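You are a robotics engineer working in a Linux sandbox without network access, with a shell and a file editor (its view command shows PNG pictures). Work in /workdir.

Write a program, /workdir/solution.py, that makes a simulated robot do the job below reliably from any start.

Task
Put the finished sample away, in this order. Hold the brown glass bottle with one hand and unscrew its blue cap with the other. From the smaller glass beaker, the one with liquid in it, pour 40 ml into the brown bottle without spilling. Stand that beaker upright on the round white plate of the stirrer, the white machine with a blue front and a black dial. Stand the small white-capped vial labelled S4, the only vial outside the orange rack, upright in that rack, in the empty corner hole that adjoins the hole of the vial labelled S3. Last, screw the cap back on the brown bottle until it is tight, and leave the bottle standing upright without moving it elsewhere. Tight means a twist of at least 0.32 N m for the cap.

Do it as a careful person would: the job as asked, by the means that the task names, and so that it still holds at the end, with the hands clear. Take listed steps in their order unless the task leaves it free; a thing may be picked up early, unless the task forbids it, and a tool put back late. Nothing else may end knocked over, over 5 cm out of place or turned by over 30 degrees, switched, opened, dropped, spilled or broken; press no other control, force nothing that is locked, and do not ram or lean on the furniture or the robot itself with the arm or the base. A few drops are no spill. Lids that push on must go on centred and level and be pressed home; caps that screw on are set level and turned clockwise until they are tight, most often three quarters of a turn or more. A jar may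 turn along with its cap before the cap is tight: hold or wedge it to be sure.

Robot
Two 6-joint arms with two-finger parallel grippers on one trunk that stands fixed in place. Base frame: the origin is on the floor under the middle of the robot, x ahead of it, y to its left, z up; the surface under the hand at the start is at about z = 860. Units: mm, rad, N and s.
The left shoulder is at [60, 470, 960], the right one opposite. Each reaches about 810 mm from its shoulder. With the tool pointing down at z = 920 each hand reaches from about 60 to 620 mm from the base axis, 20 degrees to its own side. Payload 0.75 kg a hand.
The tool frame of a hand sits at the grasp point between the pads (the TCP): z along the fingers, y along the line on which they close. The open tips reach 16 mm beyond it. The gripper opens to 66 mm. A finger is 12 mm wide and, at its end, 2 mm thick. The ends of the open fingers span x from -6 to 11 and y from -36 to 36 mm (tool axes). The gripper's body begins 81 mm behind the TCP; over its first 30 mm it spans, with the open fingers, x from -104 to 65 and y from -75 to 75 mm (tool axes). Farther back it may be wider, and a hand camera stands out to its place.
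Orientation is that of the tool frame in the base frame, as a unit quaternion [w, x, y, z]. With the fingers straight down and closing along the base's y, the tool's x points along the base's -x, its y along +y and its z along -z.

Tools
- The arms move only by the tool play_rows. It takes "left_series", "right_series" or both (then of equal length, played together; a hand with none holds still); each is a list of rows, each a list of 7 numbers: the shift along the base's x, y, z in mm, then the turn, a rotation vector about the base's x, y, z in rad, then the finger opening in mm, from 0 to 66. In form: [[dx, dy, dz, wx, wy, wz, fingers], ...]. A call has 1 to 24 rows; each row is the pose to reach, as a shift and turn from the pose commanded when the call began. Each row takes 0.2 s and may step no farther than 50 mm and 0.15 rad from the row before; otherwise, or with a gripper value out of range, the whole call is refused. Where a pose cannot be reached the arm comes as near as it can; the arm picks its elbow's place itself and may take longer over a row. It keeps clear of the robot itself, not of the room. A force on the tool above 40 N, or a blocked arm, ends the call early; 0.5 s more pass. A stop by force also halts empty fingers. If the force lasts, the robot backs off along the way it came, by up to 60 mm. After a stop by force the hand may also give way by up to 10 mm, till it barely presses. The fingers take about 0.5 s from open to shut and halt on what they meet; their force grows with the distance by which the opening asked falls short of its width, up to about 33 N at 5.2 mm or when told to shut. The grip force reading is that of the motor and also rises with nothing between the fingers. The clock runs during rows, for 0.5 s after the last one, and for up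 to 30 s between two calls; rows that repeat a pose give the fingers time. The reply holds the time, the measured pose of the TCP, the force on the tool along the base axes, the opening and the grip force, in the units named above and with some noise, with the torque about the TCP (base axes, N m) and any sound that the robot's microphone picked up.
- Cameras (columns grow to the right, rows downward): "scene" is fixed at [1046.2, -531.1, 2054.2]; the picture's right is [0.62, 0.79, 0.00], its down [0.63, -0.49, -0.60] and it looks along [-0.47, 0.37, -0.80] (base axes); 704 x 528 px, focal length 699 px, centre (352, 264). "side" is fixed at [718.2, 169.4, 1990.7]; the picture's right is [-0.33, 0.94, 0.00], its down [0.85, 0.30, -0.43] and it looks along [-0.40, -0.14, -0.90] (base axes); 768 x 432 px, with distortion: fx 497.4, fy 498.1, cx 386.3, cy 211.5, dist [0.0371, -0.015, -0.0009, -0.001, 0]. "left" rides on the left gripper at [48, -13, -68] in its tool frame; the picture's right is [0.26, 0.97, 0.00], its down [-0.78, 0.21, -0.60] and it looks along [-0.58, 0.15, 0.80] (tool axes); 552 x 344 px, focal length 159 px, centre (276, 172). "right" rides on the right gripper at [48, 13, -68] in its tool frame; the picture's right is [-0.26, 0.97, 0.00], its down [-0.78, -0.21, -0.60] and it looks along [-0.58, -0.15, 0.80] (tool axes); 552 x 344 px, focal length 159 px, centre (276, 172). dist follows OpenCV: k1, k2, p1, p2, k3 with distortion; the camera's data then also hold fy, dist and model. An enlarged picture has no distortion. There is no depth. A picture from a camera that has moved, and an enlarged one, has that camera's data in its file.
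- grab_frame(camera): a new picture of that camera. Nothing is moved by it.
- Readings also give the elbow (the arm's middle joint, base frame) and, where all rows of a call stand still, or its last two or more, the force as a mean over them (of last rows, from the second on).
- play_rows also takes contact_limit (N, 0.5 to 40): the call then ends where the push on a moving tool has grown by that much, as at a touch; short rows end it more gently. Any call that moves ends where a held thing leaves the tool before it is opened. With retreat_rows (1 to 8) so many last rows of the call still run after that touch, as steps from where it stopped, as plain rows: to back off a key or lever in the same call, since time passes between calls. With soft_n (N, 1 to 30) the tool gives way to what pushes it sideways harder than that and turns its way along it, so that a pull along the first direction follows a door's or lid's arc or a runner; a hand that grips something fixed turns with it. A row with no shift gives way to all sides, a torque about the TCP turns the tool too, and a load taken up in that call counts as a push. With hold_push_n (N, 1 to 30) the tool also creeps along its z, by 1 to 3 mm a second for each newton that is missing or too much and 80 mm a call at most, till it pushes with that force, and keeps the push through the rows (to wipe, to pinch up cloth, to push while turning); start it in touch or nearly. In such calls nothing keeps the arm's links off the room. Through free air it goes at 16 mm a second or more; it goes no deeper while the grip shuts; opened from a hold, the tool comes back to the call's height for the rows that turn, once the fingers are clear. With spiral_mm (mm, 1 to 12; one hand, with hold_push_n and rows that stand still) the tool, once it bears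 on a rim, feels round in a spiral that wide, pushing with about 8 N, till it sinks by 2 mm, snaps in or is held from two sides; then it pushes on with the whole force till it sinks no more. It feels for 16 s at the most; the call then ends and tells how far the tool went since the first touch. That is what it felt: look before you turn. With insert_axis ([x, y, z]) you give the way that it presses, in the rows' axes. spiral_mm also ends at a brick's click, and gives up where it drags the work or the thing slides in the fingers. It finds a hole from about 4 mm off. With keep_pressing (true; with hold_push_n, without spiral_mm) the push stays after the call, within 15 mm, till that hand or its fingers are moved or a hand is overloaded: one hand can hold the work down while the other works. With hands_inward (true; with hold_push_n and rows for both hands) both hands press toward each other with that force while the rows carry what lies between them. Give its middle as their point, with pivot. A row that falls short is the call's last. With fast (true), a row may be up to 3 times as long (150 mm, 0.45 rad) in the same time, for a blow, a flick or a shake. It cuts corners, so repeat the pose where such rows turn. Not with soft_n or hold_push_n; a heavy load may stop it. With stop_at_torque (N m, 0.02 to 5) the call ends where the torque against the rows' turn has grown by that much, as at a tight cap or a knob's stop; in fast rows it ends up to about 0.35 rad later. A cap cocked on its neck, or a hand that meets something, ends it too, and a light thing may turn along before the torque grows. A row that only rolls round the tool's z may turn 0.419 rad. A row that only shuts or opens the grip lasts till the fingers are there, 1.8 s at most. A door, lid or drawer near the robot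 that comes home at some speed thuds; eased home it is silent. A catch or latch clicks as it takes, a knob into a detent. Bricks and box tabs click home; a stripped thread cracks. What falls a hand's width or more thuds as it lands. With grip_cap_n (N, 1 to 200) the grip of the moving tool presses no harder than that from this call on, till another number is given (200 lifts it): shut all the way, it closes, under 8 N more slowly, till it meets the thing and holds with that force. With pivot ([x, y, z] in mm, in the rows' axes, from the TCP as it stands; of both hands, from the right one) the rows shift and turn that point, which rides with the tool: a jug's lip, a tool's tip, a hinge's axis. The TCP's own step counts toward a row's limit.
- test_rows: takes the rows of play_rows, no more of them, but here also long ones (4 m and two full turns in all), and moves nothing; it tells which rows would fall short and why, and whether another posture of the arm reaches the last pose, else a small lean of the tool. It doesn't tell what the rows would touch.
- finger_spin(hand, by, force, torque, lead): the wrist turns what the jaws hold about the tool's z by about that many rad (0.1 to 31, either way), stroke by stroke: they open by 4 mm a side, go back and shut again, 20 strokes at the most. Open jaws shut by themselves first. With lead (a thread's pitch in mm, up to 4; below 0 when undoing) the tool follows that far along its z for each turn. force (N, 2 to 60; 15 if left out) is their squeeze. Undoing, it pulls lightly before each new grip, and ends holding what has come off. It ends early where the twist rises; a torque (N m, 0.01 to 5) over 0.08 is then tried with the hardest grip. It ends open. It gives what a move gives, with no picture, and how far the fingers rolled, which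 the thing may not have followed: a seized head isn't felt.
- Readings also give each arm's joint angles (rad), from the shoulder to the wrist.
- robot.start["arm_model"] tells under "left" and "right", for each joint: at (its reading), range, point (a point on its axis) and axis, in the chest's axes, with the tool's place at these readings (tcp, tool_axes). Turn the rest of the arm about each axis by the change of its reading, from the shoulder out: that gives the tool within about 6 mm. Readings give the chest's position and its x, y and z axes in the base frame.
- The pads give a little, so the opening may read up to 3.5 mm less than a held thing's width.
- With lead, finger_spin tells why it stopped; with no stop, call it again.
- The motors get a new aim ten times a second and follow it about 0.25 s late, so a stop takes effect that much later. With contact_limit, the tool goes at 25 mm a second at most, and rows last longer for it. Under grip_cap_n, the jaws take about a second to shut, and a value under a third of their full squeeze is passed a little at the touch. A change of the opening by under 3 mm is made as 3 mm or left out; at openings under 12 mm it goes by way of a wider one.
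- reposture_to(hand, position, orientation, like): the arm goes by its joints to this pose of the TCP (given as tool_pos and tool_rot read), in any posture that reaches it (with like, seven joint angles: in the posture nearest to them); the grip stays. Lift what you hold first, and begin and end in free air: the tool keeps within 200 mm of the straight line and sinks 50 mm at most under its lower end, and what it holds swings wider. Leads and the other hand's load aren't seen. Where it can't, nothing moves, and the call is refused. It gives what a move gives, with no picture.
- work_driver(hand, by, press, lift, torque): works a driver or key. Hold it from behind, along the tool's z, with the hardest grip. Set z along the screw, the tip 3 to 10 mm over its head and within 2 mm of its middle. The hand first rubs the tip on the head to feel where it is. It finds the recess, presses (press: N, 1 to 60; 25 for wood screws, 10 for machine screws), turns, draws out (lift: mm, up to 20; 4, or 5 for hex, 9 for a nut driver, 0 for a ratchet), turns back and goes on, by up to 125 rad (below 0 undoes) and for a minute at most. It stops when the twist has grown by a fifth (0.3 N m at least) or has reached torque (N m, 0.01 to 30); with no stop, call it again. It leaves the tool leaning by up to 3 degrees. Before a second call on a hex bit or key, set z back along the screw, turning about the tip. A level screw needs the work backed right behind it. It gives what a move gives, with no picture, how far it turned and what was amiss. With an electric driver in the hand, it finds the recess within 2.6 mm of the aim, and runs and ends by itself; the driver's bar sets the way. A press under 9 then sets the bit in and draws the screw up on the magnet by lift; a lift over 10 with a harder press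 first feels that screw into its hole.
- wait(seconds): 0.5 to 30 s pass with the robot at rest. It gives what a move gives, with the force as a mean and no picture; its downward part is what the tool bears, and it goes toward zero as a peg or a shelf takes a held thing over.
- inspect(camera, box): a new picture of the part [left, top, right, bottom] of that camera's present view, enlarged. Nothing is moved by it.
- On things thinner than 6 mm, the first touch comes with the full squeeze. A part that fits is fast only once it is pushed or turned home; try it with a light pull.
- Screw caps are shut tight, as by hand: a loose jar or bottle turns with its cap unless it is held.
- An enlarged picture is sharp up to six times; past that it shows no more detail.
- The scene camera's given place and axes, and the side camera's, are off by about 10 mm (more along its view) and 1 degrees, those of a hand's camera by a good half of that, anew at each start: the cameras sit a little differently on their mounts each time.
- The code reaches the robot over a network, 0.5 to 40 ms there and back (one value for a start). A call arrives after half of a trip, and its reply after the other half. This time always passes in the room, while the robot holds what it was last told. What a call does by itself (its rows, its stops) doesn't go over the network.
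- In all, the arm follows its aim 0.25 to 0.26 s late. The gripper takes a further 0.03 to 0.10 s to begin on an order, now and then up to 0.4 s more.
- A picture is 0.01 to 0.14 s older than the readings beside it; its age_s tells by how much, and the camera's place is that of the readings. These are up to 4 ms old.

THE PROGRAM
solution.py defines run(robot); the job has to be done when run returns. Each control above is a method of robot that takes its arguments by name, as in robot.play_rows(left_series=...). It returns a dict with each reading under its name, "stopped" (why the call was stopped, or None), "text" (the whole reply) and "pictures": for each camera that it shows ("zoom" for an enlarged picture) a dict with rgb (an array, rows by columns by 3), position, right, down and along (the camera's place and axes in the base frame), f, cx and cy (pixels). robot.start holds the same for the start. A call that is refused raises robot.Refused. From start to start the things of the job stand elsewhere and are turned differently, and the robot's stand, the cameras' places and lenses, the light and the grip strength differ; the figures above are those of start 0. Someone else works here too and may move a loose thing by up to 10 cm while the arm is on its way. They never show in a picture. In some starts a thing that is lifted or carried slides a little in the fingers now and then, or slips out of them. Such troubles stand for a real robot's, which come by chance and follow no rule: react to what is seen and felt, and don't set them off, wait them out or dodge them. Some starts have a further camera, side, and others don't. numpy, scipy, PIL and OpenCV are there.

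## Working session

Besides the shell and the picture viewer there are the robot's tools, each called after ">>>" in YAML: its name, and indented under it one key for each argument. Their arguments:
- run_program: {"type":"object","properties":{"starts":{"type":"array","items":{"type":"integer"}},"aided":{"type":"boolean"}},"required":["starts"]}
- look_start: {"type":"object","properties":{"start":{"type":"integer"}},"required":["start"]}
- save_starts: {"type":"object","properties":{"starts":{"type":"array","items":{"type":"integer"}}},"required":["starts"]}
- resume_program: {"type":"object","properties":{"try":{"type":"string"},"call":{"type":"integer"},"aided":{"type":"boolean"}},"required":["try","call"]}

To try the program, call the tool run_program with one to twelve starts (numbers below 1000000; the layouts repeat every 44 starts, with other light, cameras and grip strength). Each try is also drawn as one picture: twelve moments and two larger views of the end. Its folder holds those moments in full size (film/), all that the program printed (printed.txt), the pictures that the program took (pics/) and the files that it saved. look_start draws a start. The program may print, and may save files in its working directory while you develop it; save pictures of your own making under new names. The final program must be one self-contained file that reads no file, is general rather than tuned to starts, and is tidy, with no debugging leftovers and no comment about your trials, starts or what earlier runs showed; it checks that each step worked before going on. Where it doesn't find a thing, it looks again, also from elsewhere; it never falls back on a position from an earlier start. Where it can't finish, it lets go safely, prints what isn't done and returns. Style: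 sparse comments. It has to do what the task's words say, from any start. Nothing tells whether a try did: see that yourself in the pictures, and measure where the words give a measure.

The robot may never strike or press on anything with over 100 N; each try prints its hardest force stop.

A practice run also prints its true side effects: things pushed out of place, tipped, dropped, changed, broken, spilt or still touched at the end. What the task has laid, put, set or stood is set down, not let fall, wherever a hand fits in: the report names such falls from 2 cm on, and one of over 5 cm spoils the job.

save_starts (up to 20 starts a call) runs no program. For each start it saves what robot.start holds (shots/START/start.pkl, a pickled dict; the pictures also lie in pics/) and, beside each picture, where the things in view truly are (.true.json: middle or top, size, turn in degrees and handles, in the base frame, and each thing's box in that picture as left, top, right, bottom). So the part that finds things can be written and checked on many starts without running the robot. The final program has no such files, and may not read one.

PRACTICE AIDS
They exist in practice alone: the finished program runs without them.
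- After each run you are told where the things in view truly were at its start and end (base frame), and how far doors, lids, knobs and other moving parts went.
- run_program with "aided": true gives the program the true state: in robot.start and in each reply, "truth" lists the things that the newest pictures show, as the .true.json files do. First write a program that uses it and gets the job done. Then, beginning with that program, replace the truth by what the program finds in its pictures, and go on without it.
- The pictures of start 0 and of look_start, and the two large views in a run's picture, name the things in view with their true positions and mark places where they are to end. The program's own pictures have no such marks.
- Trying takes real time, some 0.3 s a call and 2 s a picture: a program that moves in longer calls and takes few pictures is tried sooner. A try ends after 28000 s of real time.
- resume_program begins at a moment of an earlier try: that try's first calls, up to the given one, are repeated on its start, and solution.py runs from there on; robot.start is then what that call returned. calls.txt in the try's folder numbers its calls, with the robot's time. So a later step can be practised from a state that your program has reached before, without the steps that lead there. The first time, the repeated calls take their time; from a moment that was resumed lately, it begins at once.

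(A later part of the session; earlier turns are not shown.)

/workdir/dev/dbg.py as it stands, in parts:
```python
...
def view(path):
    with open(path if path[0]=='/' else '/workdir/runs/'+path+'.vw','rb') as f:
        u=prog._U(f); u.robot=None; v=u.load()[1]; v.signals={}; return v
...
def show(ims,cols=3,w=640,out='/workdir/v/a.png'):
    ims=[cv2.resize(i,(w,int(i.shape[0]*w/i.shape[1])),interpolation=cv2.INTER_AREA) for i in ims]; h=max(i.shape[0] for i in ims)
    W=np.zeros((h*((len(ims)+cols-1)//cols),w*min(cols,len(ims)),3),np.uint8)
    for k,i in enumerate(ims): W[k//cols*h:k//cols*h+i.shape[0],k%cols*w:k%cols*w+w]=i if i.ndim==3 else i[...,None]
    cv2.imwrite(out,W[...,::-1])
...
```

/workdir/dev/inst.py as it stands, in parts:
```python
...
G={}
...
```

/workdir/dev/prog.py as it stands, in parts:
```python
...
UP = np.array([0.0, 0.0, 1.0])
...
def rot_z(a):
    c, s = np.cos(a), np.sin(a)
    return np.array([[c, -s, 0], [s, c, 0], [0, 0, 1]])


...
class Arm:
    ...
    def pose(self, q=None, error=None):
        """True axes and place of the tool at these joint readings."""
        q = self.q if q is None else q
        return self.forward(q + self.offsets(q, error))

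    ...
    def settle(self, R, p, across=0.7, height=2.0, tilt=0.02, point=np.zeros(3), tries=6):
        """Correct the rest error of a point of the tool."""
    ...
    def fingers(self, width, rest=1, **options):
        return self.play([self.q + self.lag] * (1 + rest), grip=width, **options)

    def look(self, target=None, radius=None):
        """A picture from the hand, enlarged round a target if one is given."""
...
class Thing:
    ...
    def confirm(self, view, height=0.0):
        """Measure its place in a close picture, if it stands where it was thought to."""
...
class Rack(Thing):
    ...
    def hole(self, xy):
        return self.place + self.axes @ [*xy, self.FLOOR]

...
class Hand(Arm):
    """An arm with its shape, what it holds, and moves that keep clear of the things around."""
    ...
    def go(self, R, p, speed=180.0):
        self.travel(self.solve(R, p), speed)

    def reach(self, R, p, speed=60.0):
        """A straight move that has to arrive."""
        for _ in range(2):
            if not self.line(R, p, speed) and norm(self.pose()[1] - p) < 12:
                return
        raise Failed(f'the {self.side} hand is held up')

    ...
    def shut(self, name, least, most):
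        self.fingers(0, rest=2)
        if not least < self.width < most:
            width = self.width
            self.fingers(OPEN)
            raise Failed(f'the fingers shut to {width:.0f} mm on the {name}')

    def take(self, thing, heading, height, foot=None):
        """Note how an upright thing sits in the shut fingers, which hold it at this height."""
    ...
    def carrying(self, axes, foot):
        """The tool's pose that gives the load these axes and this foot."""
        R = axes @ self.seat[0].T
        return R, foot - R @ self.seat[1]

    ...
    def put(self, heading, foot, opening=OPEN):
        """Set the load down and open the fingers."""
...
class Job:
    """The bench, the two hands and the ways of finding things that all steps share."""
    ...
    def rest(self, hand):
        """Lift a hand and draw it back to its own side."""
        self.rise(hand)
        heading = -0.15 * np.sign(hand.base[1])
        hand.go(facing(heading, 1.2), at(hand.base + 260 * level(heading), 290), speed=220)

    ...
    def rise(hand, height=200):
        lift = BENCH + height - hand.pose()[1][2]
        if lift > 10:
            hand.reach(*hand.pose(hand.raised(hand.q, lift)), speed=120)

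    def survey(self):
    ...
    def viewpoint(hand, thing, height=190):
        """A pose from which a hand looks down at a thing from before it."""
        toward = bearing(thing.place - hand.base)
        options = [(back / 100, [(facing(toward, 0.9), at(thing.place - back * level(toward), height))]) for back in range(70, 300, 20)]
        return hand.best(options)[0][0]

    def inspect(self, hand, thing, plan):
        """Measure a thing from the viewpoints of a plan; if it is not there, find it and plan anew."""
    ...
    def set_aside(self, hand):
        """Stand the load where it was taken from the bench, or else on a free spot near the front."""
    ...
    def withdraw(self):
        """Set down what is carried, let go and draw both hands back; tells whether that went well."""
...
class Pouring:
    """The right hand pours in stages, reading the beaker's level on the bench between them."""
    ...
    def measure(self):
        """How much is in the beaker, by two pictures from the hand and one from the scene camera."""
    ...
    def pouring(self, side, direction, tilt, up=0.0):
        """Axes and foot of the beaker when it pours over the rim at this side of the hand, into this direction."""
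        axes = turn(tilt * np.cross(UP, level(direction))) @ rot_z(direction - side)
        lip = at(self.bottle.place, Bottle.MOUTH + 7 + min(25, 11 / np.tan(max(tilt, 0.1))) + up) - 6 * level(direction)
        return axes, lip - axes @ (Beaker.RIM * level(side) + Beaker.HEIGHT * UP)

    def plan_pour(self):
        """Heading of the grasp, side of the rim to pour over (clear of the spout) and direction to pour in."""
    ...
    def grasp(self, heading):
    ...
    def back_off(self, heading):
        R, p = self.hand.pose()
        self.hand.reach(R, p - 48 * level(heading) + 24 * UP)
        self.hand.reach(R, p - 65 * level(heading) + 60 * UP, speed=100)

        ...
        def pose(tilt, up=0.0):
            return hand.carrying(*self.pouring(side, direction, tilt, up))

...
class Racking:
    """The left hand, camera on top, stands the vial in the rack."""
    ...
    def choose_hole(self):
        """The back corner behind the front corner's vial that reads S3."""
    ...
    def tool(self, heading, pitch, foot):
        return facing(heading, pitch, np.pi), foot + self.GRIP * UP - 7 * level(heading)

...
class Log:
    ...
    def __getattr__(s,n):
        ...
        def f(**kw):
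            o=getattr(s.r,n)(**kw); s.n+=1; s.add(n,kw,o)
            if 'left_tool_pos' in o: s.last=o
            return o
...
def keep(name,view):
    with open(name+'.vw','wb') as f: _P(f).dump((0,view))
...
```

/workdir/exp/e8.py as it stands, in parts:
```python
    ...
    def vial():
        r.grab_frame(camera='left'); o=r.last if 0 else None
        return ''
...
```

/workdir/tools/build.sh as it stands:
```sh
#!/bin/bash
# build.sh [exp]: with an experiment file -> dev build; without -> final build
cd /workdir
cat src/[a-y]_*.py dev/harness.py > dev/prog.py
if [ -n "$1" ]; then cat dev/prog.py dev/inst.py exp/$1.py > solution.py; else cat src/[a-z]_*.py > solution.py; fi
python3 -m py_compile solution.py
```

```bash
cd /workdir; ls runs | tail -30; grep -v "^  \|Traceback" runs/024_start99/log.txt | cut -c1-220 | awk '/===== 1/,/===== 2/'; grep -v "^  \|Traceback" runs/024_start99/log.txt | cut -c1-220 | awk '/===== 5/,0'
```

```text
017_start12
018_start12
019_start12
020_start11
020_start13
020_start14
020_start16
020_start19
020_start2
020_start25
020_start3
020_start31
020_start35
020_start43
020_start5
021_start0
021_start12
021_start5
022_start0
022_start12
023_start0
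023_start12
024_start102
024_start106
024_start119
024_start131
024_start88
024_start93
024_start94
024_start99
[54 t103] ===== 1 open
[57 t141] fit Bottle confirm<inspect<hold sh 0.69 [421.4   1.7  -1.9] moved [ 1.4  1.7 -1.9] tilt0.0 err [-3.6  3.7 -1.9]
[61 t147] fit Bottle confirm<inspect<hold sh 0.44 [426.3   4.8   2.9] moved [5.  3.1 2.9] tilt0.0 err [1.3 6.8 2.9]
[65 t153] Hand.shut right brown bottle 52.60 [423.8   1.9 108.1]
[65 t153] CapWork.hold right 0.82 -1.65 -0.50
[68 t158] fit Bottle confirm<come_down<unscrew sh 0.65 [419.5   0.7   0.5] moved [-6.9 -4.1  0.5] tilt0.0 err [-5.5  1.7  0.5]
[72 t162] fit Cap seen_cap<unscrew<open sh 0.46 [422.    0.7 114.8] moved [-4.3 -4.1 -4.1] tilt0.9 err [-4.1  0.6 -1.2]
[75 t167] Hand.shut left blue cap 44.60 [419.8   0.5 142.9]
[76 t171] CapWork.stroke 1.15 -0.51 [-9.1 18.8  0.3] T-0.21 tw 0.24 [421.3   1.7 142.7] None
[84 t182] Hand.shut left blue cap 44.60 [420.6   0.8 142.4]
[85 t186] CapWork.stroke 1.15 -0.51 [-12.1  20.6   0.2] T-0.18 tw 0.04 [422.5   1.3 141.7] None
[93 t196] Hand.shut left blue cap 45.40 [421.1   0.7 141.3]
[94 t200] CapWork.stroke 1.14 -0.51 [-9.3 20.2  0.1] T-0.23 tw 0.10 [422.3   1.2 141. ] None
[99 t208] Hand.shut left blue cap 45.40 [420.2   1.1 140.8]
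[100 t212] CapWork.stroke 1.16 -0.51 [-8.2 17.8  0.3] T-0.19 tw 0.07 [421.3   2.  140.3] None
[105 t220] Hand.shut left blue cap 45.00 [419.7   0.9 141.8]
[106 t224] CapWork.stroke 1.16 -0.50 [-9.5 20.2 -0.6] T-0.20 tw 0.02 [421.5   1.7 141.2] None
[114 t235] Hand.shut left blue cap 44.30 [420.2  -0.7 142.6]
[115 t239] CapWork.stroke 1.15 -0.50 [-9.6 20.3 -0.3] T-0.20 tw 0.16 [423.6   1.  142. ] None
[120 t248] Hand.shut left blue cap 44.30 [419.8   1.  141.7]
[121 t252] CapWork.stroke 1.16 -0.50 [-9.9 19.  -0.4] T-0.17 tw 0.03 [421.4   2.  141.5] None
[127 t259] Hand.shut left blue cap 44.60 [420.5   1.7 141.2]
[128 t261] Hand.sink -2.26 [-6.9  9.2 -7.9] T+0.08 [419.8   1.9 127.2]
[129 t261] fit Cap seen_cap<unscrew<open sh 0.42 [421.6   1.2 126.3] moved [-4.8 -3.6 -3.6] tilt0.8 err [-2.4 -1.  -0.7]
[134 t272] Hand.sink 4.14 [-11.8   9.9   5.4] T-0.06 [353.5 249.7   0.1]
[142 t286] ===== 2 pour
[285 t523] ===== 5 close
[288 t538] fit Bottle confirm<inspect<hold sh 0.63 [420.6   4.2  -0. ] moved [ 0.2  0.  -0. ] tilt0.0 err [-4.4  3.2 -0. ]
[292 t546] fit Bottle confirm<inspect<hold sh 0.59 [423.    3.2   0.4] moved [ 2.4 -1.   0.4] tilt0.0 err [-2.   2.2  0.4]
[295 t550] Hand.shut right brown bottle 57.20 [421.6   0.7 104.6]
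[295 t550] CapWork.hold right 1.22 -1.51 -0.36
[296 t550] fit Bottle refit<close<run sh 0.77 [423.4   2.7   1.2] moved [ 0.4 -0.5  0.7] tilt0.0 err [-1.6  1.7  1.2]
[299 t555] fit Cap confirm<inspect<pick_cap sh 0.99 [353.5 249.7  -0.3] moved [-0.   0.  -0.3] tilt0.0 err [-4.5  1.7 -0.3]
[304 t561] Hand.shut left blue cap 45.00 [352.8 249.4  21.5]
[305 t561] fit Cap confirm<pick_cap<refit sh 0.79 [353.3 249.1   0.1] moved [-0.2 -0.7  0.1] tilt0.0 err [-4.7  2.1  0.1]
[309 t569] fit Cap review<refit<close turned [-1.4 -0.1 -0. ] sh 0.90 [423.8   4.4 155.3] moved [-0.7  0.5 -1.4] tilt1.6 err [-5.2  1.7  0.3]
[314 t572] fit Cap seen_cap<refit<close sh 0.53 [425.4   2.7 139.4] moved [ 2.1  0.  -3.7] tilt3.1 err [-3.1  1.1  0.4]
[319 t576] fit Cap seen_cap<refit<close sh 0.56 [423.2   2.5 141.9] moved [-0.1 -0.2 -1.3] tilt3.4 err [-3.4  1.   0.9]
[320 t578] Hand.sink 6.27 [ 2.7 -0.7  2.4] T-0.06 [421.7   2.1 139.1]
[321 t580] Hand.sink 2.28 [-10.2  10.8  -8.5] T+0.07 [419.4   1.6 147.1]
[328 t585] fit Cap seen_cap<refit<close sh 0.53 [422.7   2.8 141.8] moved [-0.6  0.1 -1.3] tilt3.5 err [-3.9  1.3  0.8]
[329 t588] Hand.sink 6.30 [ 5.3 -6.3  4.1] T+0.05 [421.1   2.2 139.1]
[330 t589] Hand.sink 2.37 [-11.7  13.6 -10.6] T+0.07 [421.6   3.  147.2]
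[337 t594] fit Cap seen_cap<refit<close sh 0.56 [424.    2.8 143.8] moved [0.6 0.1 0.7] tilt4.0 err [-3.7  0.4  0.8]
[338 t597] Hand.sink 6.26 [ 18.  -22.1  13.7] T+0.04 [422.6   2.1 139.1]
[339 t598] Hand.sink -0.04 [-5.8  8.8 -8.1] T+0.05 [422.    2.6 144.8]
[340 t598] fit Cap seen_cap<refit<close sh 0.57 [423.8   2.5 143.1] moved [ 0.4 -0.2 -0.1] tilt4.4 err [-4.   1.1  0.1]
[341 t600] Hand.sink 6.74 [ 14.7 -19.   14.8] T+0.05 [421.7   2.7 139.6]
[342 t602] Hand.sink 1.95 [-13.7  16.2 -11.1] T+0.07 [421.1   3.4 146.8]
<run_path>.Failed: the cap does not go over the neck

[346 t611] Hand.sink 5.86 [-11.   10.7  13.9] T-0.04 [354.1 249.    1.9]
[359 t642] fit Bottle confirm<inspect<hold sh 0.61 [422.8   6.3  -0.1] moved [-0.1  3.1 -0.1] tilt0.0 err [-4.2  3.3 -0.1]
[363 t650] fit Bottle confirm<inspect<hold sh 0.60 [424.3   4.6  -0.4] moved [ 1.5 -1.7 -0.4] tilt0.0 err [-2.7  1.6 -0.4]
[368 t656] Hand.shut right brown bottle 56.90 [422.2   1.2 104.8]
[368 t656] CapWork.hold right 1.22 -1.56 -0.36
[369 t656] fit Bottle refit<close<run sh 0.75 [424.6   4.6   1. ] moved [ 0.3 -0.1  1.4] tilt0.0 err [-2.4  1.6  1. ]
[372 t660] fit Cap confirm<inspect<pick_cap sh 1.00 [352.9 249.6  -0.4] moved [-1.2  0.6 -0.4] tilt0.0 err [-5.1  1.6 -0.4]
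[377 t667] Hand.shut left blue cap 44.60 [353.2 249.8  22.2]
[378 t667] fit Cap confirm<pick_cap<refit sh 0.79 [353.4 249.9   0.2] moved [0.5 0.2 0.2] tilt0.0 err [-4.6  1.9  0.2]
[382 t674] fit Cap review<refit<close turned [ 0.1  1.1 -0.1] sh 0.89 [424.2   4.1 157.2] moved [-0.5  0.3  0.4] tilt1.1 err [-5.6  1.1  1.2]
[388 t679] fit Cap seen_cap<refit<close sh 0.51 [426.3   6.8 139. ] moved [ 1.8  2.3 -4. ] tilt1.4 err [-3.9  3.  -1. ]
[393 t683] fit Cap seen_cap<refit<close sh 0.53 [423.9   4.2 142.7] moved [-0.7 -0.4 -0.2] tilt1.7 err [-3.4  2.5 -2.3]
[400 t689] fit Cap seen_cap<refit<close sh 0.47 [425.1   4.4 140. ] moved [ 0.6 -0.1 -2.9] tilt2.0 err [-3.2  2.7 -3. ]
[401 t691] Hand.sink 2.37 [ 18.9 -22.5  12.5] T-0.04 [422.7   3.  136.3]
[402 t692] Hand.sink 12.40 [ 8.  -9.   9.8] T+0.04 [422.7   2.7 136.3]
[405 t694] fit Cap seen_cap<refit<close sh 0.61 [423.7   5.8 116.9] moved [-0.9  1.2 -4.1] tilt0.7 err [-3.2  2.9 -3.1]
[411 t702] Hand.shut left blue cap 45.00 [424.3   3.5 146.1]
[412 t708] CapWork.stroke -1.20 -1.55 [-23.   21.6  -1.4] T+0.21 tw 0.21 [421.6   1.4 145.9] None
[413 t708] fit Cap seen_cap<tighten<close sh 0.49 [424.5   7.  117.9] moved [-0.1  2.5 -1. ] tilt0.9 err [-2.7  4.2 -2.1]
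[421 t720] Hand.shut left blue cap 45.70 [423.6   3.8 146.3]
[422 t726] CapWork.stroke -1.20 -1.55 [-24.5  23.9  -4.3] T+0.17 tw 0.11 [422.1   3.2 145.8] None
[423 t726] fit Cap seen_cap<tighten<close sh 0.51 [424.    6.  114.5] moved [-0.6  1.4 -4.5] tilt2.2 err [-3.8  3.4 -4.5]
[428 t735] Hand.shut left blue cap 45.40 [423.5   3.6 146.1]
[429 t741] CapWork.stroke -1.21 -1.55 [-24.7  23.   -4.1] T+0.18 tw 0.16 [421.9   3.2 145.8] None
[430 t741] fit Cap seen_cap<tighten<close sh 0.40 [424.8   7.7 116.1] moved [ 0.2  3.2 -2.9] tilt1.9 err [-2.4  5.1 -1.9]
[438 t752] Hand.shut left blue cap 44.60 [422.8   3.4 144.4]
[439 t757] CapWork.stroke -1.20 -1.53 [-21.8  23.9   0.4] T+0.15 tw 0.27 [422.    3.4 144.4] None
[440 t757] fit Cap seen_cap<tighten<close sh 0.32 [425.6   9.9 118.3] moved [ 1.   5.4 -0.7] tilt1.5 err [-2.6  8.2  0.3]
[448 t768] Hand.shut left blue cap 45.70 [423.2   3.4 147. ]
[449 t775] CapWork.stroke -1.20 -1.54 [-24.2  23.5  -2.1] T+0.20 tw 0.29 [421.9   2.7 146.6] None
[450 t775] fit Cap seen_cap<tighten<close sh 0.42 [424.8   7.9 114.5] moved [ 0.2  3.3 -4.5] tilt0.6 err [-2.3  6.  -2.5]
[455 t784] Hand.shut left blue cap 45.70 [424.    3.1 144. ]
[456 t788] left follow<along<stroke<g stop: stopped in row 13 (left hand): the torque grew by the amount asked; the commanded pose is now the measured one [ 15.6 -16.6  11.5] T-0.48 w45.7 [422.3   1.9 143.4] ['stopped in
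[456 t788] CapWork.stroke -1.20 -1.04 [ 15.6 -16.6  11.5] T-0.48 tw 0.38 [422.3   1.9 143.4] stopped in row 13 (left hand): the torque grew by the amount asked; the commanded pose is now the measured one
[457 t789] CapWork.stroke -0.06 -1.04 [-13.9  14.   -4.1] T+0.68 tw 0.54 [422.6   2.3 143.7] None
[458 t790] CapWork.stroke -0.06 -1.09 [-22.   21.2  -9.5] T+0.83 tw 0.69 [422.5   2.1 143.8] None
[459 t790] CapWork.stroke -0.06 -1.14 [-21.9  21.4  -9.6] T+1.12 tw 1.00 [422.2   2.  144. ] None
[464 t798] fit Cap seen_cap<close<run sh 0.51 [424.5   5.9 108.9] moved [-0.1  1.3 -8.1] tilt0.7 err [-1.4  4.1 -7.1]
```

```bash
cd /workdir; grep -v "^  \|Traceback" runs/024_start102/log.txt | cut -c1-220 | awk '/===== 5/,0'
```

```text
[292 t544] ===== 5 close
[295 t561] fit Bottle confirm<inspect<hold sh 0.59 [355.7  27.6   0.8] moved [-0.1 -0.1  0.8] tilt0.0 err [-1.3  1.6  0.8]
[299 t567] fit Bottle confirm<inspect<hold sh 0.67 [358.2  27.5   1. ] moved [ 2.5 -0.1  1. ] tilt0.0 err [1.2 1.5 1. ]
[304 t574] Hand.shut right brown bottle 56.90 [356.5  23.9 104.6]
[304 t574] CapWork.hold right 1.37 -1.98 0.02
[305 t574] fit Bottle refit<close<run sh 0.73 [359.2  26.    2.3] moved [ 1.  -1.6  1.3] tilt0.0 err [ 1.2 -0.   2.3]
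[308 t578] fit Cap confirm<inspect<pick_cap sh 0.98 [357.3 249.5   0.1] moved [ 0.1 -1.3  0.1] tilt0.0 err [-1.7  0.5  0.1]
[312 t584] Hand.shut left blue cap 44.90 [358.8 248.4  21.7]
[313 t584] fit Cap confirm<pick_cap<refit sh 0.90 [358.  248.8   0.4] moved [ 0.7 -0.6  0.4] tilt0.0 err [-1.   0.8  0.4]
[317 t590] fit Cap review<refit<close turned [ 0.4  0.1 -0.1] sh 0.79 [358.   25.1 155.8] moved [-0.3  0.   0.2] tilt0.1 err [-2.   0.1  0.8]
[324 t596] fit Cap seen_cap<refit<close sh 0.47 [361.2  25.9 140.4] moved [ 2.  -0.1 -3.8] tilt0.5 err [-0.9 -0.2 -3.6]
[331 t601] fit Cap seen_cap<refit<close sh 0.40 [360.   26.2 139.5] moved [ 0.8  0.2 -4.7] tilt1.1 err [-1.2  1.  -5.5]
[337 t606] fit Cap seen_cap<refit<close sh 0.38 [359.6  26.8 139.6] moved [ 0.4  0.9 -4.6] tilt1.3 err [-0.6  0.6 -8.4]
[343 t610] fit Cap seen_cap<refit<close sh 0.33 [360.   26.6 138.8] moved [ 0.8  0.6 -5.4] tilt2.9 err [ -0.5   1.2 -14.2]
[344 t613] Hand.sink -0.37 [ 6.7 -9.2  7.3] T-0.06 [356.2  24.8 146.9]
[345 t614] Hand.sink 0.15 [ 6.5 -9.6  7.2] T+0.02 [358.   26.3 137.4]
[348 t616] fit Cap seen_cap<refit<close sh 0.59 [357.7  26.7 120.7] moved [-1.5  0.7 -1.5] tilt0.5 err [-1.2  0.8  0.7]
[354 t625] Hand.shut left blue cap 45.40 [358.4  27.  159. ]
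[356 t632] CapWork.stroke -2.00 -1.98 [-10.3  10.1  -0.7] T+0.17 tw 0.06 [358.2  26.  158.5] None
[357 t632] fit Cap seen_cap<tighten<close sh 0.49 [358.2  27.2 120.3] moved [-1.   1.2 -0. ] tilt1.6 err [-2.7  1.5  0.2]
[363 t643] Hand.shut left blue cap 45.10 [358.8  26.6 159.1]
[365 t651] CapWork.stroke -2.01 -1.98 [-18.4  19.1  -5.8] T+0.15 tw 0.00 [359.2  25.5 158.1] None
[366 t651] fit Cap seen_cap<tighten<close sh 0.57 [358.3  27.5 119. ] moved [-0.9  1.5 -1.3] tilt0.8 err [-2.7  2.7  1. ]
[374 t664] Hand.shut left blue cap 45.10 [357.7  26.3 158.9]
[376 t674] CapWork.stroke -2.01 -1.98 [-17.9  21.5  -6.7] T+0.20 tw 0.06 [359.2  27.1 158.2] None
[377 t674] fit Cap seen_cap<tighten<close sh 0.53 [358.2  26.9 116.5] moved [-1.   0.9 -3.7] tilt1.4 err [-2.8  1.2 -0.5]
[385 t687] Hand.shut left blue cap 44.60 [357.7  27.5 159.8]
[386 t694] left follow<along<stroke<g stop: stopped in row 24 (left hand): the torque grew by the amount asked; the commanded pose is now the measured one [ 7.6 -6.4  4.9] T-0.11 w25.4 [362.2  32.3 160.9] ['stopped in ro
[386 t694] CapWork.stroke -2.00 -1.59 [ 7.6 -6.4  4.9] T-0.11 tw 0.10 [362.2  32.3 160.9] stopped in row 24 (left hand): the torque grew by the amount asked; the commanded pose is now the measured one
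[387 t695] CapWork.stroke -0.06 -1.65 [-11.4  14.   -8.1] T+0.11 tw 0.05 [358.2  30.2 165.3] None
[388 t696] CapWork.stroke -0.06 -1.71 [-16.2  19.2  -8.5] T+0.11 tw 0.05 [356.7  30.2 168.8] None
[389 t696] CapWork.stroke -0.06 -1.77 [-16.7  19.4  -9.6] T+0.09 tw 0.03 [355.6  29.8 168.1] None
[390 t697] CapWork.stroke -0.06 -1.83 [-16.2  18.7  -9.8] T+0.14 tw 0.08 [354.6  30.1 167.3] None
[391 t698] CapWork.stroke -0.06 -1.89 [-15.5  18.1  -7.7] T+0.13 tw 0.07 [354.4  29.9 167.5] None
[392 t698] CapWork.stroke -0.06 -1.96 [-16.7  20.1 -10. ] T+0.15 tw 0.08 [354.3  29.7 167.8] None
[393 t699] CapWork.stroke -0.06 -2.01 [-17.2  20.3 -10. ] T+0.10 tw 0.04 [354.2  29.5 167.8] None
[394 t700] CapWork.stroke -0.06 -2.07 [-13.5  16.6  -7.2] T+0.09 tw 0.05 [354.2  29.2 167.7] None
[395 t701] CapWork.stroke -0.06 -2.14 [-18.1  21.9 -10.6] T+0.15 tw 0.08 [354.7  28.8 167.4] None
[396 t701] fit Cap seen_cap<tighten<close sh 0.61 [358.2  27.2 111.4] moved [-1.   1.2 -8.8] tilt1.8 err [ 1.2 -0.4 -4.6]
[405 t715] Hand.shut left blue cap 45.40 [359.6  28.2 158.7]
[406 t717] left follow<along<stroke<g stop: stopped in row 4 (left hand): the torque grew by the amount asked; the commanded pose is now the measured one [-9.5 16.7 -4.6] T-0.32 w44.6 [362.   27.9 158.1] ['stopped in row
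[406 t717] CapWork.stroke -2.01 -0.17 [-9.5 16.7 -4.6] T-0.32 tw 0.23 [362.   27.9 158.1] stopped in row 4 (left hand): the torque grew by the amount asked; the commanded pose is now the measured one
[407 t718] CapWork.stroke -0.06 -0.18 [ 13.1 -22.3   3.6] T+0.46 tw 0.37 [362.5  27.8 158.3] None
[408 t718] CapWork.stroke -0.06 -0.24 [ 15.7 -28.9   5.4] T+0.56 tw 0.49 [363.3  27.4 158.2] None
[409 t719] CapWork.stroke -0.06 -0.30 [ 15.6 -28.    5.1] T+0.64 tw 0.56 [363.4  27.  158.1] None
[410 t720] CapWork.stroke -0.06 -0.35 [ 15.8 -28.2   5.4] T+0.70 tw 0.62 [363.5  26.9 157.8] None
[411 t720] CapWork.stroke -0.06 -0.42 [ 14.7 -27.    6. ] T+0.62 tw 0.58 [362.9  26.8 158.5] None
[412 t721] CapWork.stroke -0.06 -0.48 [ 14.9 -26.6   5.1] T+0.52 tw 0.47 [363.2  26.7 158.6] None
[413 t722] CapWork.stroke -0.06 -0.56 [ 13.9 -24.9   5. ] T+0.20 tw 0.17 [361.9  26.6 158.8] None
[414 t723] left follow<along<stroke<g stop: stopped in row 1 (left hand): the held thing left the tool; the commanded pose is now the measured one [ 2.1 -2.5  1.3] T-0.01 w0.0 [364.8  28.3 164.9] ['stopped in row 1 (left
[414 t723] CapWork.stroke -0.06 -0.63 [ 2.1 -2.5  1.3] T-0.01 tw 0.00 [364.8  28.3 164.9] stopped in row 1 (left hand): the held thing left the tool; the commanded pose is now the measured one
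[415 t724] CapWork.stroke -0.06 -0.69 [ 14.6 -22.8   8. ] T+0.02 tw 0.01 [365.8  28.1 163.5] None
[416 t725] CapWork.stroke -0.06 -0.74 [ 13.  -20.6   5.3] T-0.01 tw 0.03 [365.4  27.8 168.4] None
[417 t726] CapWork.stroke -0.06 -0.80 [ 13.4 -19.9   4.3] T+0.01 tw 0.00 [365.4  27.8 171.8] None
[418 t726] CapWork.stroke -0.06 -0.86 [ 5.  -7.9 -2.1] T+0.05 tw 0.02 [365.2  28.5 175. ] None
[419 t726] fit Cap seen_cap<tighten<close sh 0.37 [358.   27.3 122.7] moved [-1.2  1.4  2.5] tilt1.0 err [-2.1  0.1  6.7]
[424 t734] Hand.shut left blue cap 45.10 [358.3  27.1 157.2]
[425 t735] left follow<along<stroke<g stop: stopped in row 3 (left hand): the torque grew by the amount asked; the commanded pose is now the measured one [-12.7  22.7 -13.6] T-0.26 w44.9 [357.1  27.8 157.1] ['stopped in 
[425 t735] CapWork.stroke -2.00 -0.00 [-12.7  22.7 -13.6] T-0.26 tw 0.18 [357.1  27.8 157.1] stopped in row 3 (left hand): the torque grew by the amount asked; the commanded pose is now the measured one
[426 t736] CapWork.stroke -0.06 -0.01 [ 14.4 -27.2   4.9] T+0.65 tw 0.57 [358.9  27.1 157.4] None
[427 t736] CapWork.stroke -0.06 -0.06 [ 15.  -29.3   6. ] T+0.82 tw 0.77 [360.3  27.2 157.2] None
[432 t743] fit Cap seen_cap<close<run sh 0.38 [359.3  29.2 123.7] moved [0.1 3.2 5.4] tilt1.0 err [-2.5  2.   7.7]
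```

```bash
cd /workdir; ls runs/024_start88/*.vw | tr '\n' ' '; echo; ls runs/024_start102/*Beaker*.vw | xargs -n1 basename | tr '\n' ' '; cat dev/t4.py dev/t5.py; cat tools/m.py; grep -v "^  \|Traceback" runs/024_start88/log.txt | cut -c1-200 | awk '/===== 2/,0' | grep "review\|FAIL\|shut\|Fail"
```

```text
runs/024_start88/f057_1_Bottle.vw runs/024_start88/f061_2_Bottle.vw runs/024_start88/f068_3_Bottle.vw runs/024_start88/f071_4_Cap.vw runs/024_start88/f095_5_Cap.vw runs/024_start88/f111_6_Bottle.vw runs/024_start88/f115_7_Beaker.vw runs/024_start88/f117_8_Beaker.vw runs/024_start88/f118_10_Beaker.vw runs/024_start88/f118_11_Beaker.vw runs/024_start88/f118_9_Beaker.vw runs/024_start88/f125_12_Beaker.vw runs/024_start88/f129_13_Beaker.vw runs/024_start88/f130_14_Bottle.vw runs/024_start88/f132_15_Beaker.vw runs/024_start88/f137_16_Beaker.vw runs/024_start88/f151_17_Beaker.vw runs/024_start88/f153_18_Beaker.vw runs/024_start88/f154_19_Beaker.vw runs/024_start88/f154_20_Beaker.vw runs/024_start88/f154_21_Beaker.vw runs/024_start88/f163_22_Beaker.vw runs/024_start88/f167_23_Beaker.vw runs/024_start88/f168_24_Bottle.vw runs/024_start88/f170_25_Beaker.vw runs/024_start88/f174_26_Beaker.vw runs/024_start88/f186_27_Bottle.vw runs/024_start88/f195_28_Bottle.vw runs/024_start88/f199_29_Beaker.vw runs/024_start88/f250_30_Bottle.vw runs/024_start88/f254_31_Beaker.vw 
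f146_7_Beaker.vw f148_8_Beaker.vw f149_10_Beaker.vw f149_11_Beaker.vw f149_9_Beaker.vw f155_12_Beaker.vw f160_13_Beaker.vw f164_15_Beaker.vw f169_16_Beaker.vw f183_17_Beaker.vw f185_18_Beaker.vw f186_19_Beaker.vw f186_20_Beaker.vw f186_21_Beaker.vw f192_22_Beaker.vw f197_23_Beaker.vw f201_25_Beaker.vw f205_26_Beaker.vw f219_27_Beaker.vw f221_28_Beaker.vw f222_29_Beaker.vw f222_30_Beaker.vw f222_31_Beaker.vw f226_33_Beaker.vw f229_34_Beaker.vw f237_35_Beaker.vw f241_36_Beaker.vw f250_37_Beaker.vw from dbg import *
run=sys.argv[1]; name=sys.argv[2]; a,b=map(int,sys.argv[3:5]); side=sys.argv[5] if len(sys.argv)>5 else 'right'
for e in logs(run):
    if a<=e['n']<=b:
        o=e['out']; T=[t for t in o.get('truth',[]) if t['name']==name]
        if side+'_tool_pos' in o: p=np.array(o[side+'_tool_pos']); R=Rotation.from_quat(np.roll(o[side+'_tool_rot'],-1)).as_matrix(); w=o[side+'_grip_width']; t=o['t']; gf=o[side+'_gripper_force']
        if T: print(e['n'],e['call'][:7],'t',t,'w',w,gf,'tcp',p,'pitch%.1f'%np.degrees(np.arctan2(-R[2,2],-R[2,0])),'true',T[0]['centre'],'tilt',T[0]['tilt'],'yaw',T[0]['yaw'],'intool',R.T@(T[0]['centre']-p),[l for l in extra(o) if 'picture' not in l and 'truth' not in l][:2] if e['call']!='inspect' else '')
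from dbg import *
# in-hand drift of a held thing, by truth
for run in sys.argv[1:]:
  print(run); ref={}
  for e in logs(run):
    o=e['out']
    if 'right_tool_pos' not in o or e['call']=='inspect': continue
    for side in ('left','right'):
        p=np.array(o[side+'_tool_pos']); R=Rotation.from_quat(np.roll(o[side+'_tool_rot'],-1)).as_matrix(); w=o[side+'_grip_width']
        T=[t for t in o.get('truth',[]) if t['name'] in('small beaker','cap','sample vial') and norm(t['centre']-p)<45]
        if o[side+'_gripper_force']<15 or w>55:
            if side in ref and len(ref[side][3])>2: print('  ',*ref[side][3])
            ref.pop(side,None); continue
        if not T: continue
        t=T[0]; x=R.T@(t['centre']-p)
        if side not in ref: ref[side]=[x,R.T@UP,None,[t['name'][-6:]]]
        r=ref[side]; ht=np.degrees(np.arccos(np.clip((R@r[1])[2],-1,1))); cur=np.r_[(x-r[0])[[0,2]],t['tilt']-ht,w]
        if r[2] is None or np.abs((cur-r[2])*[1,1,1,6]).max()>1.9: r[3].append('%d:(%.0f %.0f %.0f° w%.1f)'%(e['n'],*cur)); r[2]=cur
import sys,glob,cv2,numpy as np
cols=int(sys.argv[1]); w=int(sys.argv[2]); fs=[f for a in sys.argv[3:] for f in sorted(glob.glob(a if a[0]=='/' else '/workdir/runs/'+a))]
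ims=[cv2.imread(f) for f in fs]; ims=[cv2.resize(i,(w,int(i.shape[0]*w/i.shape[1])),interpolation=cv2.INTER_AREA) for i in ims]; h=max(i.shape[0] for i in ims)
W=np.zeros((h*((len(ims)+cols-1)//cols),w*min(cols,len(ims)),3),np.uint8)
for k,(i,f) in enumerate(zip(ims,fs)):
    cv2.putText(i,'/'.join(f.split('/')[-2:])[4:-4],(3,12),0,.42,(0,255,255),1); W[k//cols*h:k//cols*h+i.shape[0],k%cols*w:k%cols*w+w]=i
cv2.imwrite('/workdir/v/a.png',W)
[124 t256] Hand.shut right small beaker 51.00 [ 431.7 -276.8   38. ]
[125 t256] fit Beaker review<grasp<pour turned [ 1.3 -2.4  0.4] sh 0.61 [ 430.9 -276.7    2.2] moved [0.9 1.1 1. ] tilt2.7 err [-7.5 -1.6  2.2]
[129 t264] fit Beaker review<tip<g turned [ 3.5 -0.2 -1.4] sh 0.64 [ 289.6 -233.8  131.2] moved [ 0.2  2.9 -0.9] tilt26.8 err [-5.9 -1.4  1.3]
[132 t267] fit Beaker review<tip<g turned [ 4.4 -3.2 -1.2] sh 0.52 [ 280.1 -244.7  126.4] moved [ 1.   2.6 -3.2] tilt49.1 err [-5.1 -1.   2. ]
[137 t284] fit Beaker review<tip<g turned [ 1.3 -2.   0.5] sh 0.52 [ 279.2 -248.   150.5] moved [ 1.3 -0.3 -2.8] tilt72.7 err [-4.  -1.2  1.3]
[162 t331] Hand.shut right small beaker 51.00 [ 433.1 -276.7   38.2]
[163 t331] fit Beaker review<grasp<pour turned [ 0.7 -2.1  0.5] sh 0.59 [ 433.  -276.2    2. ] moved [-0.4  0.1  0.8] tilt2.2 err [-8.2 -0.8  2. ]
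[167 t339] fit Beaker review<tip<g turned [-0.9 -3.4  1.4] sh 0.22 [ 293.4 -233.3  131.4] moved [ 4.   2.7 -1. ] tilt27.4 err [ 3.4  8.9 21.4]
[170 t342] fit Beaker review<tip<g turned [ 2.2 -1.5 -1.3] sh 0.28 [ 278.3 -249.5  146.3] moved [0.5 0.3 0.4] tilt66.8 err [10.2 13.5 13.5]
[174 t356] fit Beaker review<tip<g turned [ 2.3 -2.3  0.8] sh 0.23 [ 279.2 -246.8  160.4] moved [ 0.7 -0.2 -0.5] tilt79.5 err [11.7 15.8  9. ]
<run_path>.Failed: the right hand is held up
<run_path>.Failed: the small beaker is not to be found
<run_path>.Failed: the small beaker is not to be found
```

```bash
cd /workdir; cat > dev/v1.py <<'E'
from dbg import *
ims=[]
for n in sys.argv[2:]:
    f=glob.glob('/workdir/runs/%s*.vw'%n)[0]; v=view(f); im=v.rgb.copy(); cv2.putText(im,n[-12:],(3,14),0,.5,(255,255,0),1); ims.append(im)
print(ims[0].shape)
show(ims,int(sys.argv[1]),552)
E
python3 dev/v1.py 3 024_start88/f125 024_start88/f129 024_start88/f132 024_start88/f137 024_start88/f167 024_start88/f174 024_start102/f155 024_start102/f164 024_start102/f169
```

```text
(344, 552, 3)
```

View /workdir/v/a.png

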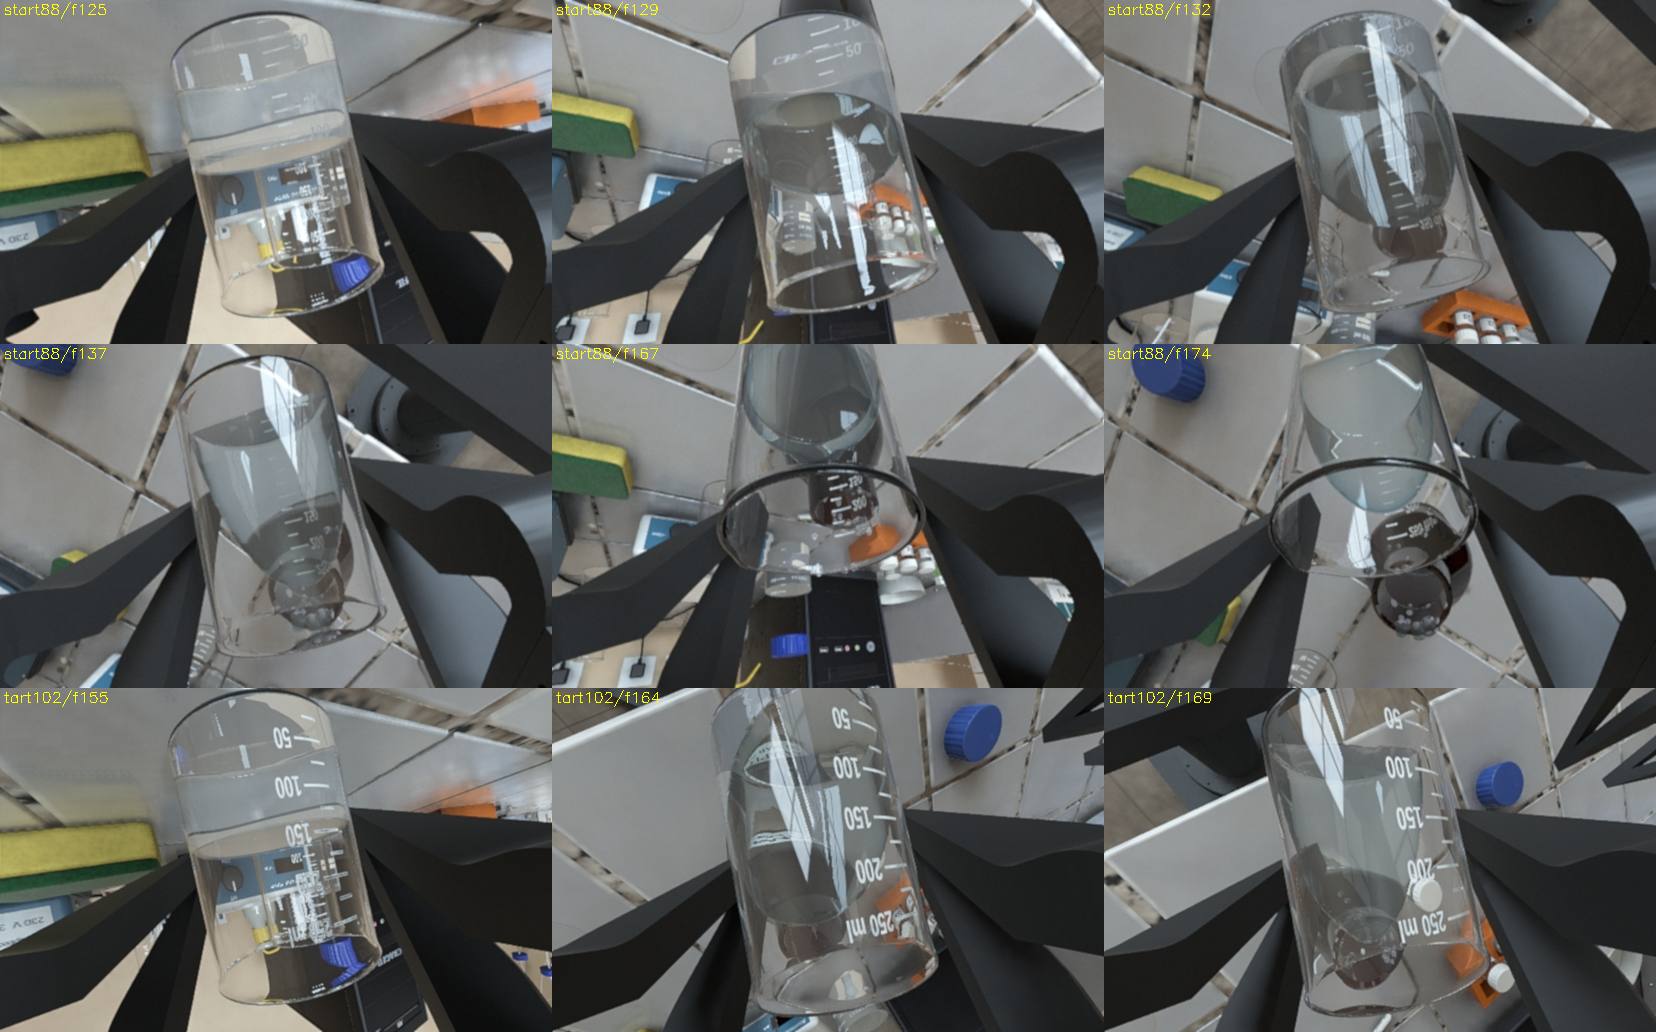

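```bash
cd /workdir; cat > exp/g1.py <<'E'
def run(robot):
    r=G['r']=Log(robot); G['keep']=False
    job=Job(r); job.survey(); P=Pouring(job); h=job.right; k=[0]
    Hand.review=lambda s:None
    def snap(h,tag):
        v=h.look(); R,p=h.pose(); v.tool=(R,p); v.seat=h.seat; v.width=h.width; v.tag=tag
        nm='small beaker' if h is job.right else 'sample vial'
        v.truth=r.truth.get(nm); k[0]+=1; keep('h%03d_%s'%(k[0],tag),v)
    rng=np.random.default_rng(int(abs(robot.start['left_tool_pos'][0]*10)))
    job.inspect(h,job.bottle,lambda:([job.viewpoint(h,job.bottle,200)],))
    for n,(g,pi) in enumerate([(38,35),(rng.uniform(40,48),rng.uniform(36,46)),(rng.uniform(50,62),rng.uniform(40,68))]):
      try:
        P.GRIP=38.0; P.PITCH=np.radians(35); P.measure(); heading,side,direction=P.plan_pour()
        P.GRIP=float(g); P.PITCH=np.radians(pi); home=job.beaker.place
        P.grasp(heading); snap(h,'B%d_ref'%n)
        h.reach(*h.carrying(rot_z(heading),home+40*UP)); snap(h,'B%d_lift'%n)
        for tilt in (0.2,0.55):
            try:
                h.go(*h.carrying(*P.pouring(side,direction,tilt,25)),speed=140); snap(h,'B%d_t'%n)
            except Failed as e: print(e)
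        h.go(*h.carrying(rot_z(heading),home+40*UP),speed=140)
        h.put(heading,home); P.back_off(heading)
      except Failed as e: print(n,e); job.withdraw()
    job.rest(h)
    K=Racking(job); h=job.left; K.choose_hole(); _,inward,K.pitch=job.inspect(h,job.rack,K.plan_insert); job.rise(h)
    for n,g in enumerate((58,62,66)):
      try:
        K.GRIP=float(g); h.fingers(46,rest=0)
        _,heading=job.inspect(h,job.vial,K.plan_pick)
        R,p=K.tool(heading,K.pitch,job.vial.place); h.reach(R,p,speed=40); h.settle(R,p,across=1.0,height=1.5); h.shut('vial',20,32)
        job.vial.confirm(h.look(job.vial.place+60*UP,25)); h.take(job.vial,heading,54); snap(h,'V%d_ref'%n)
        h.reach(R,p+40*UP); snap(h,'V%d_lift'%n)
        axes,foot=rot_z(inward),job.rack.hole(K.hole)
        h.go(*h.carrying(axes,foot+72*UP)); snap(h,'V%d_t'%n)
        job.set_aside(h)
      except Failed as e: print(n,e); job.withdraw()
E
tools/build.sh g1
```

```text
(no output)
```

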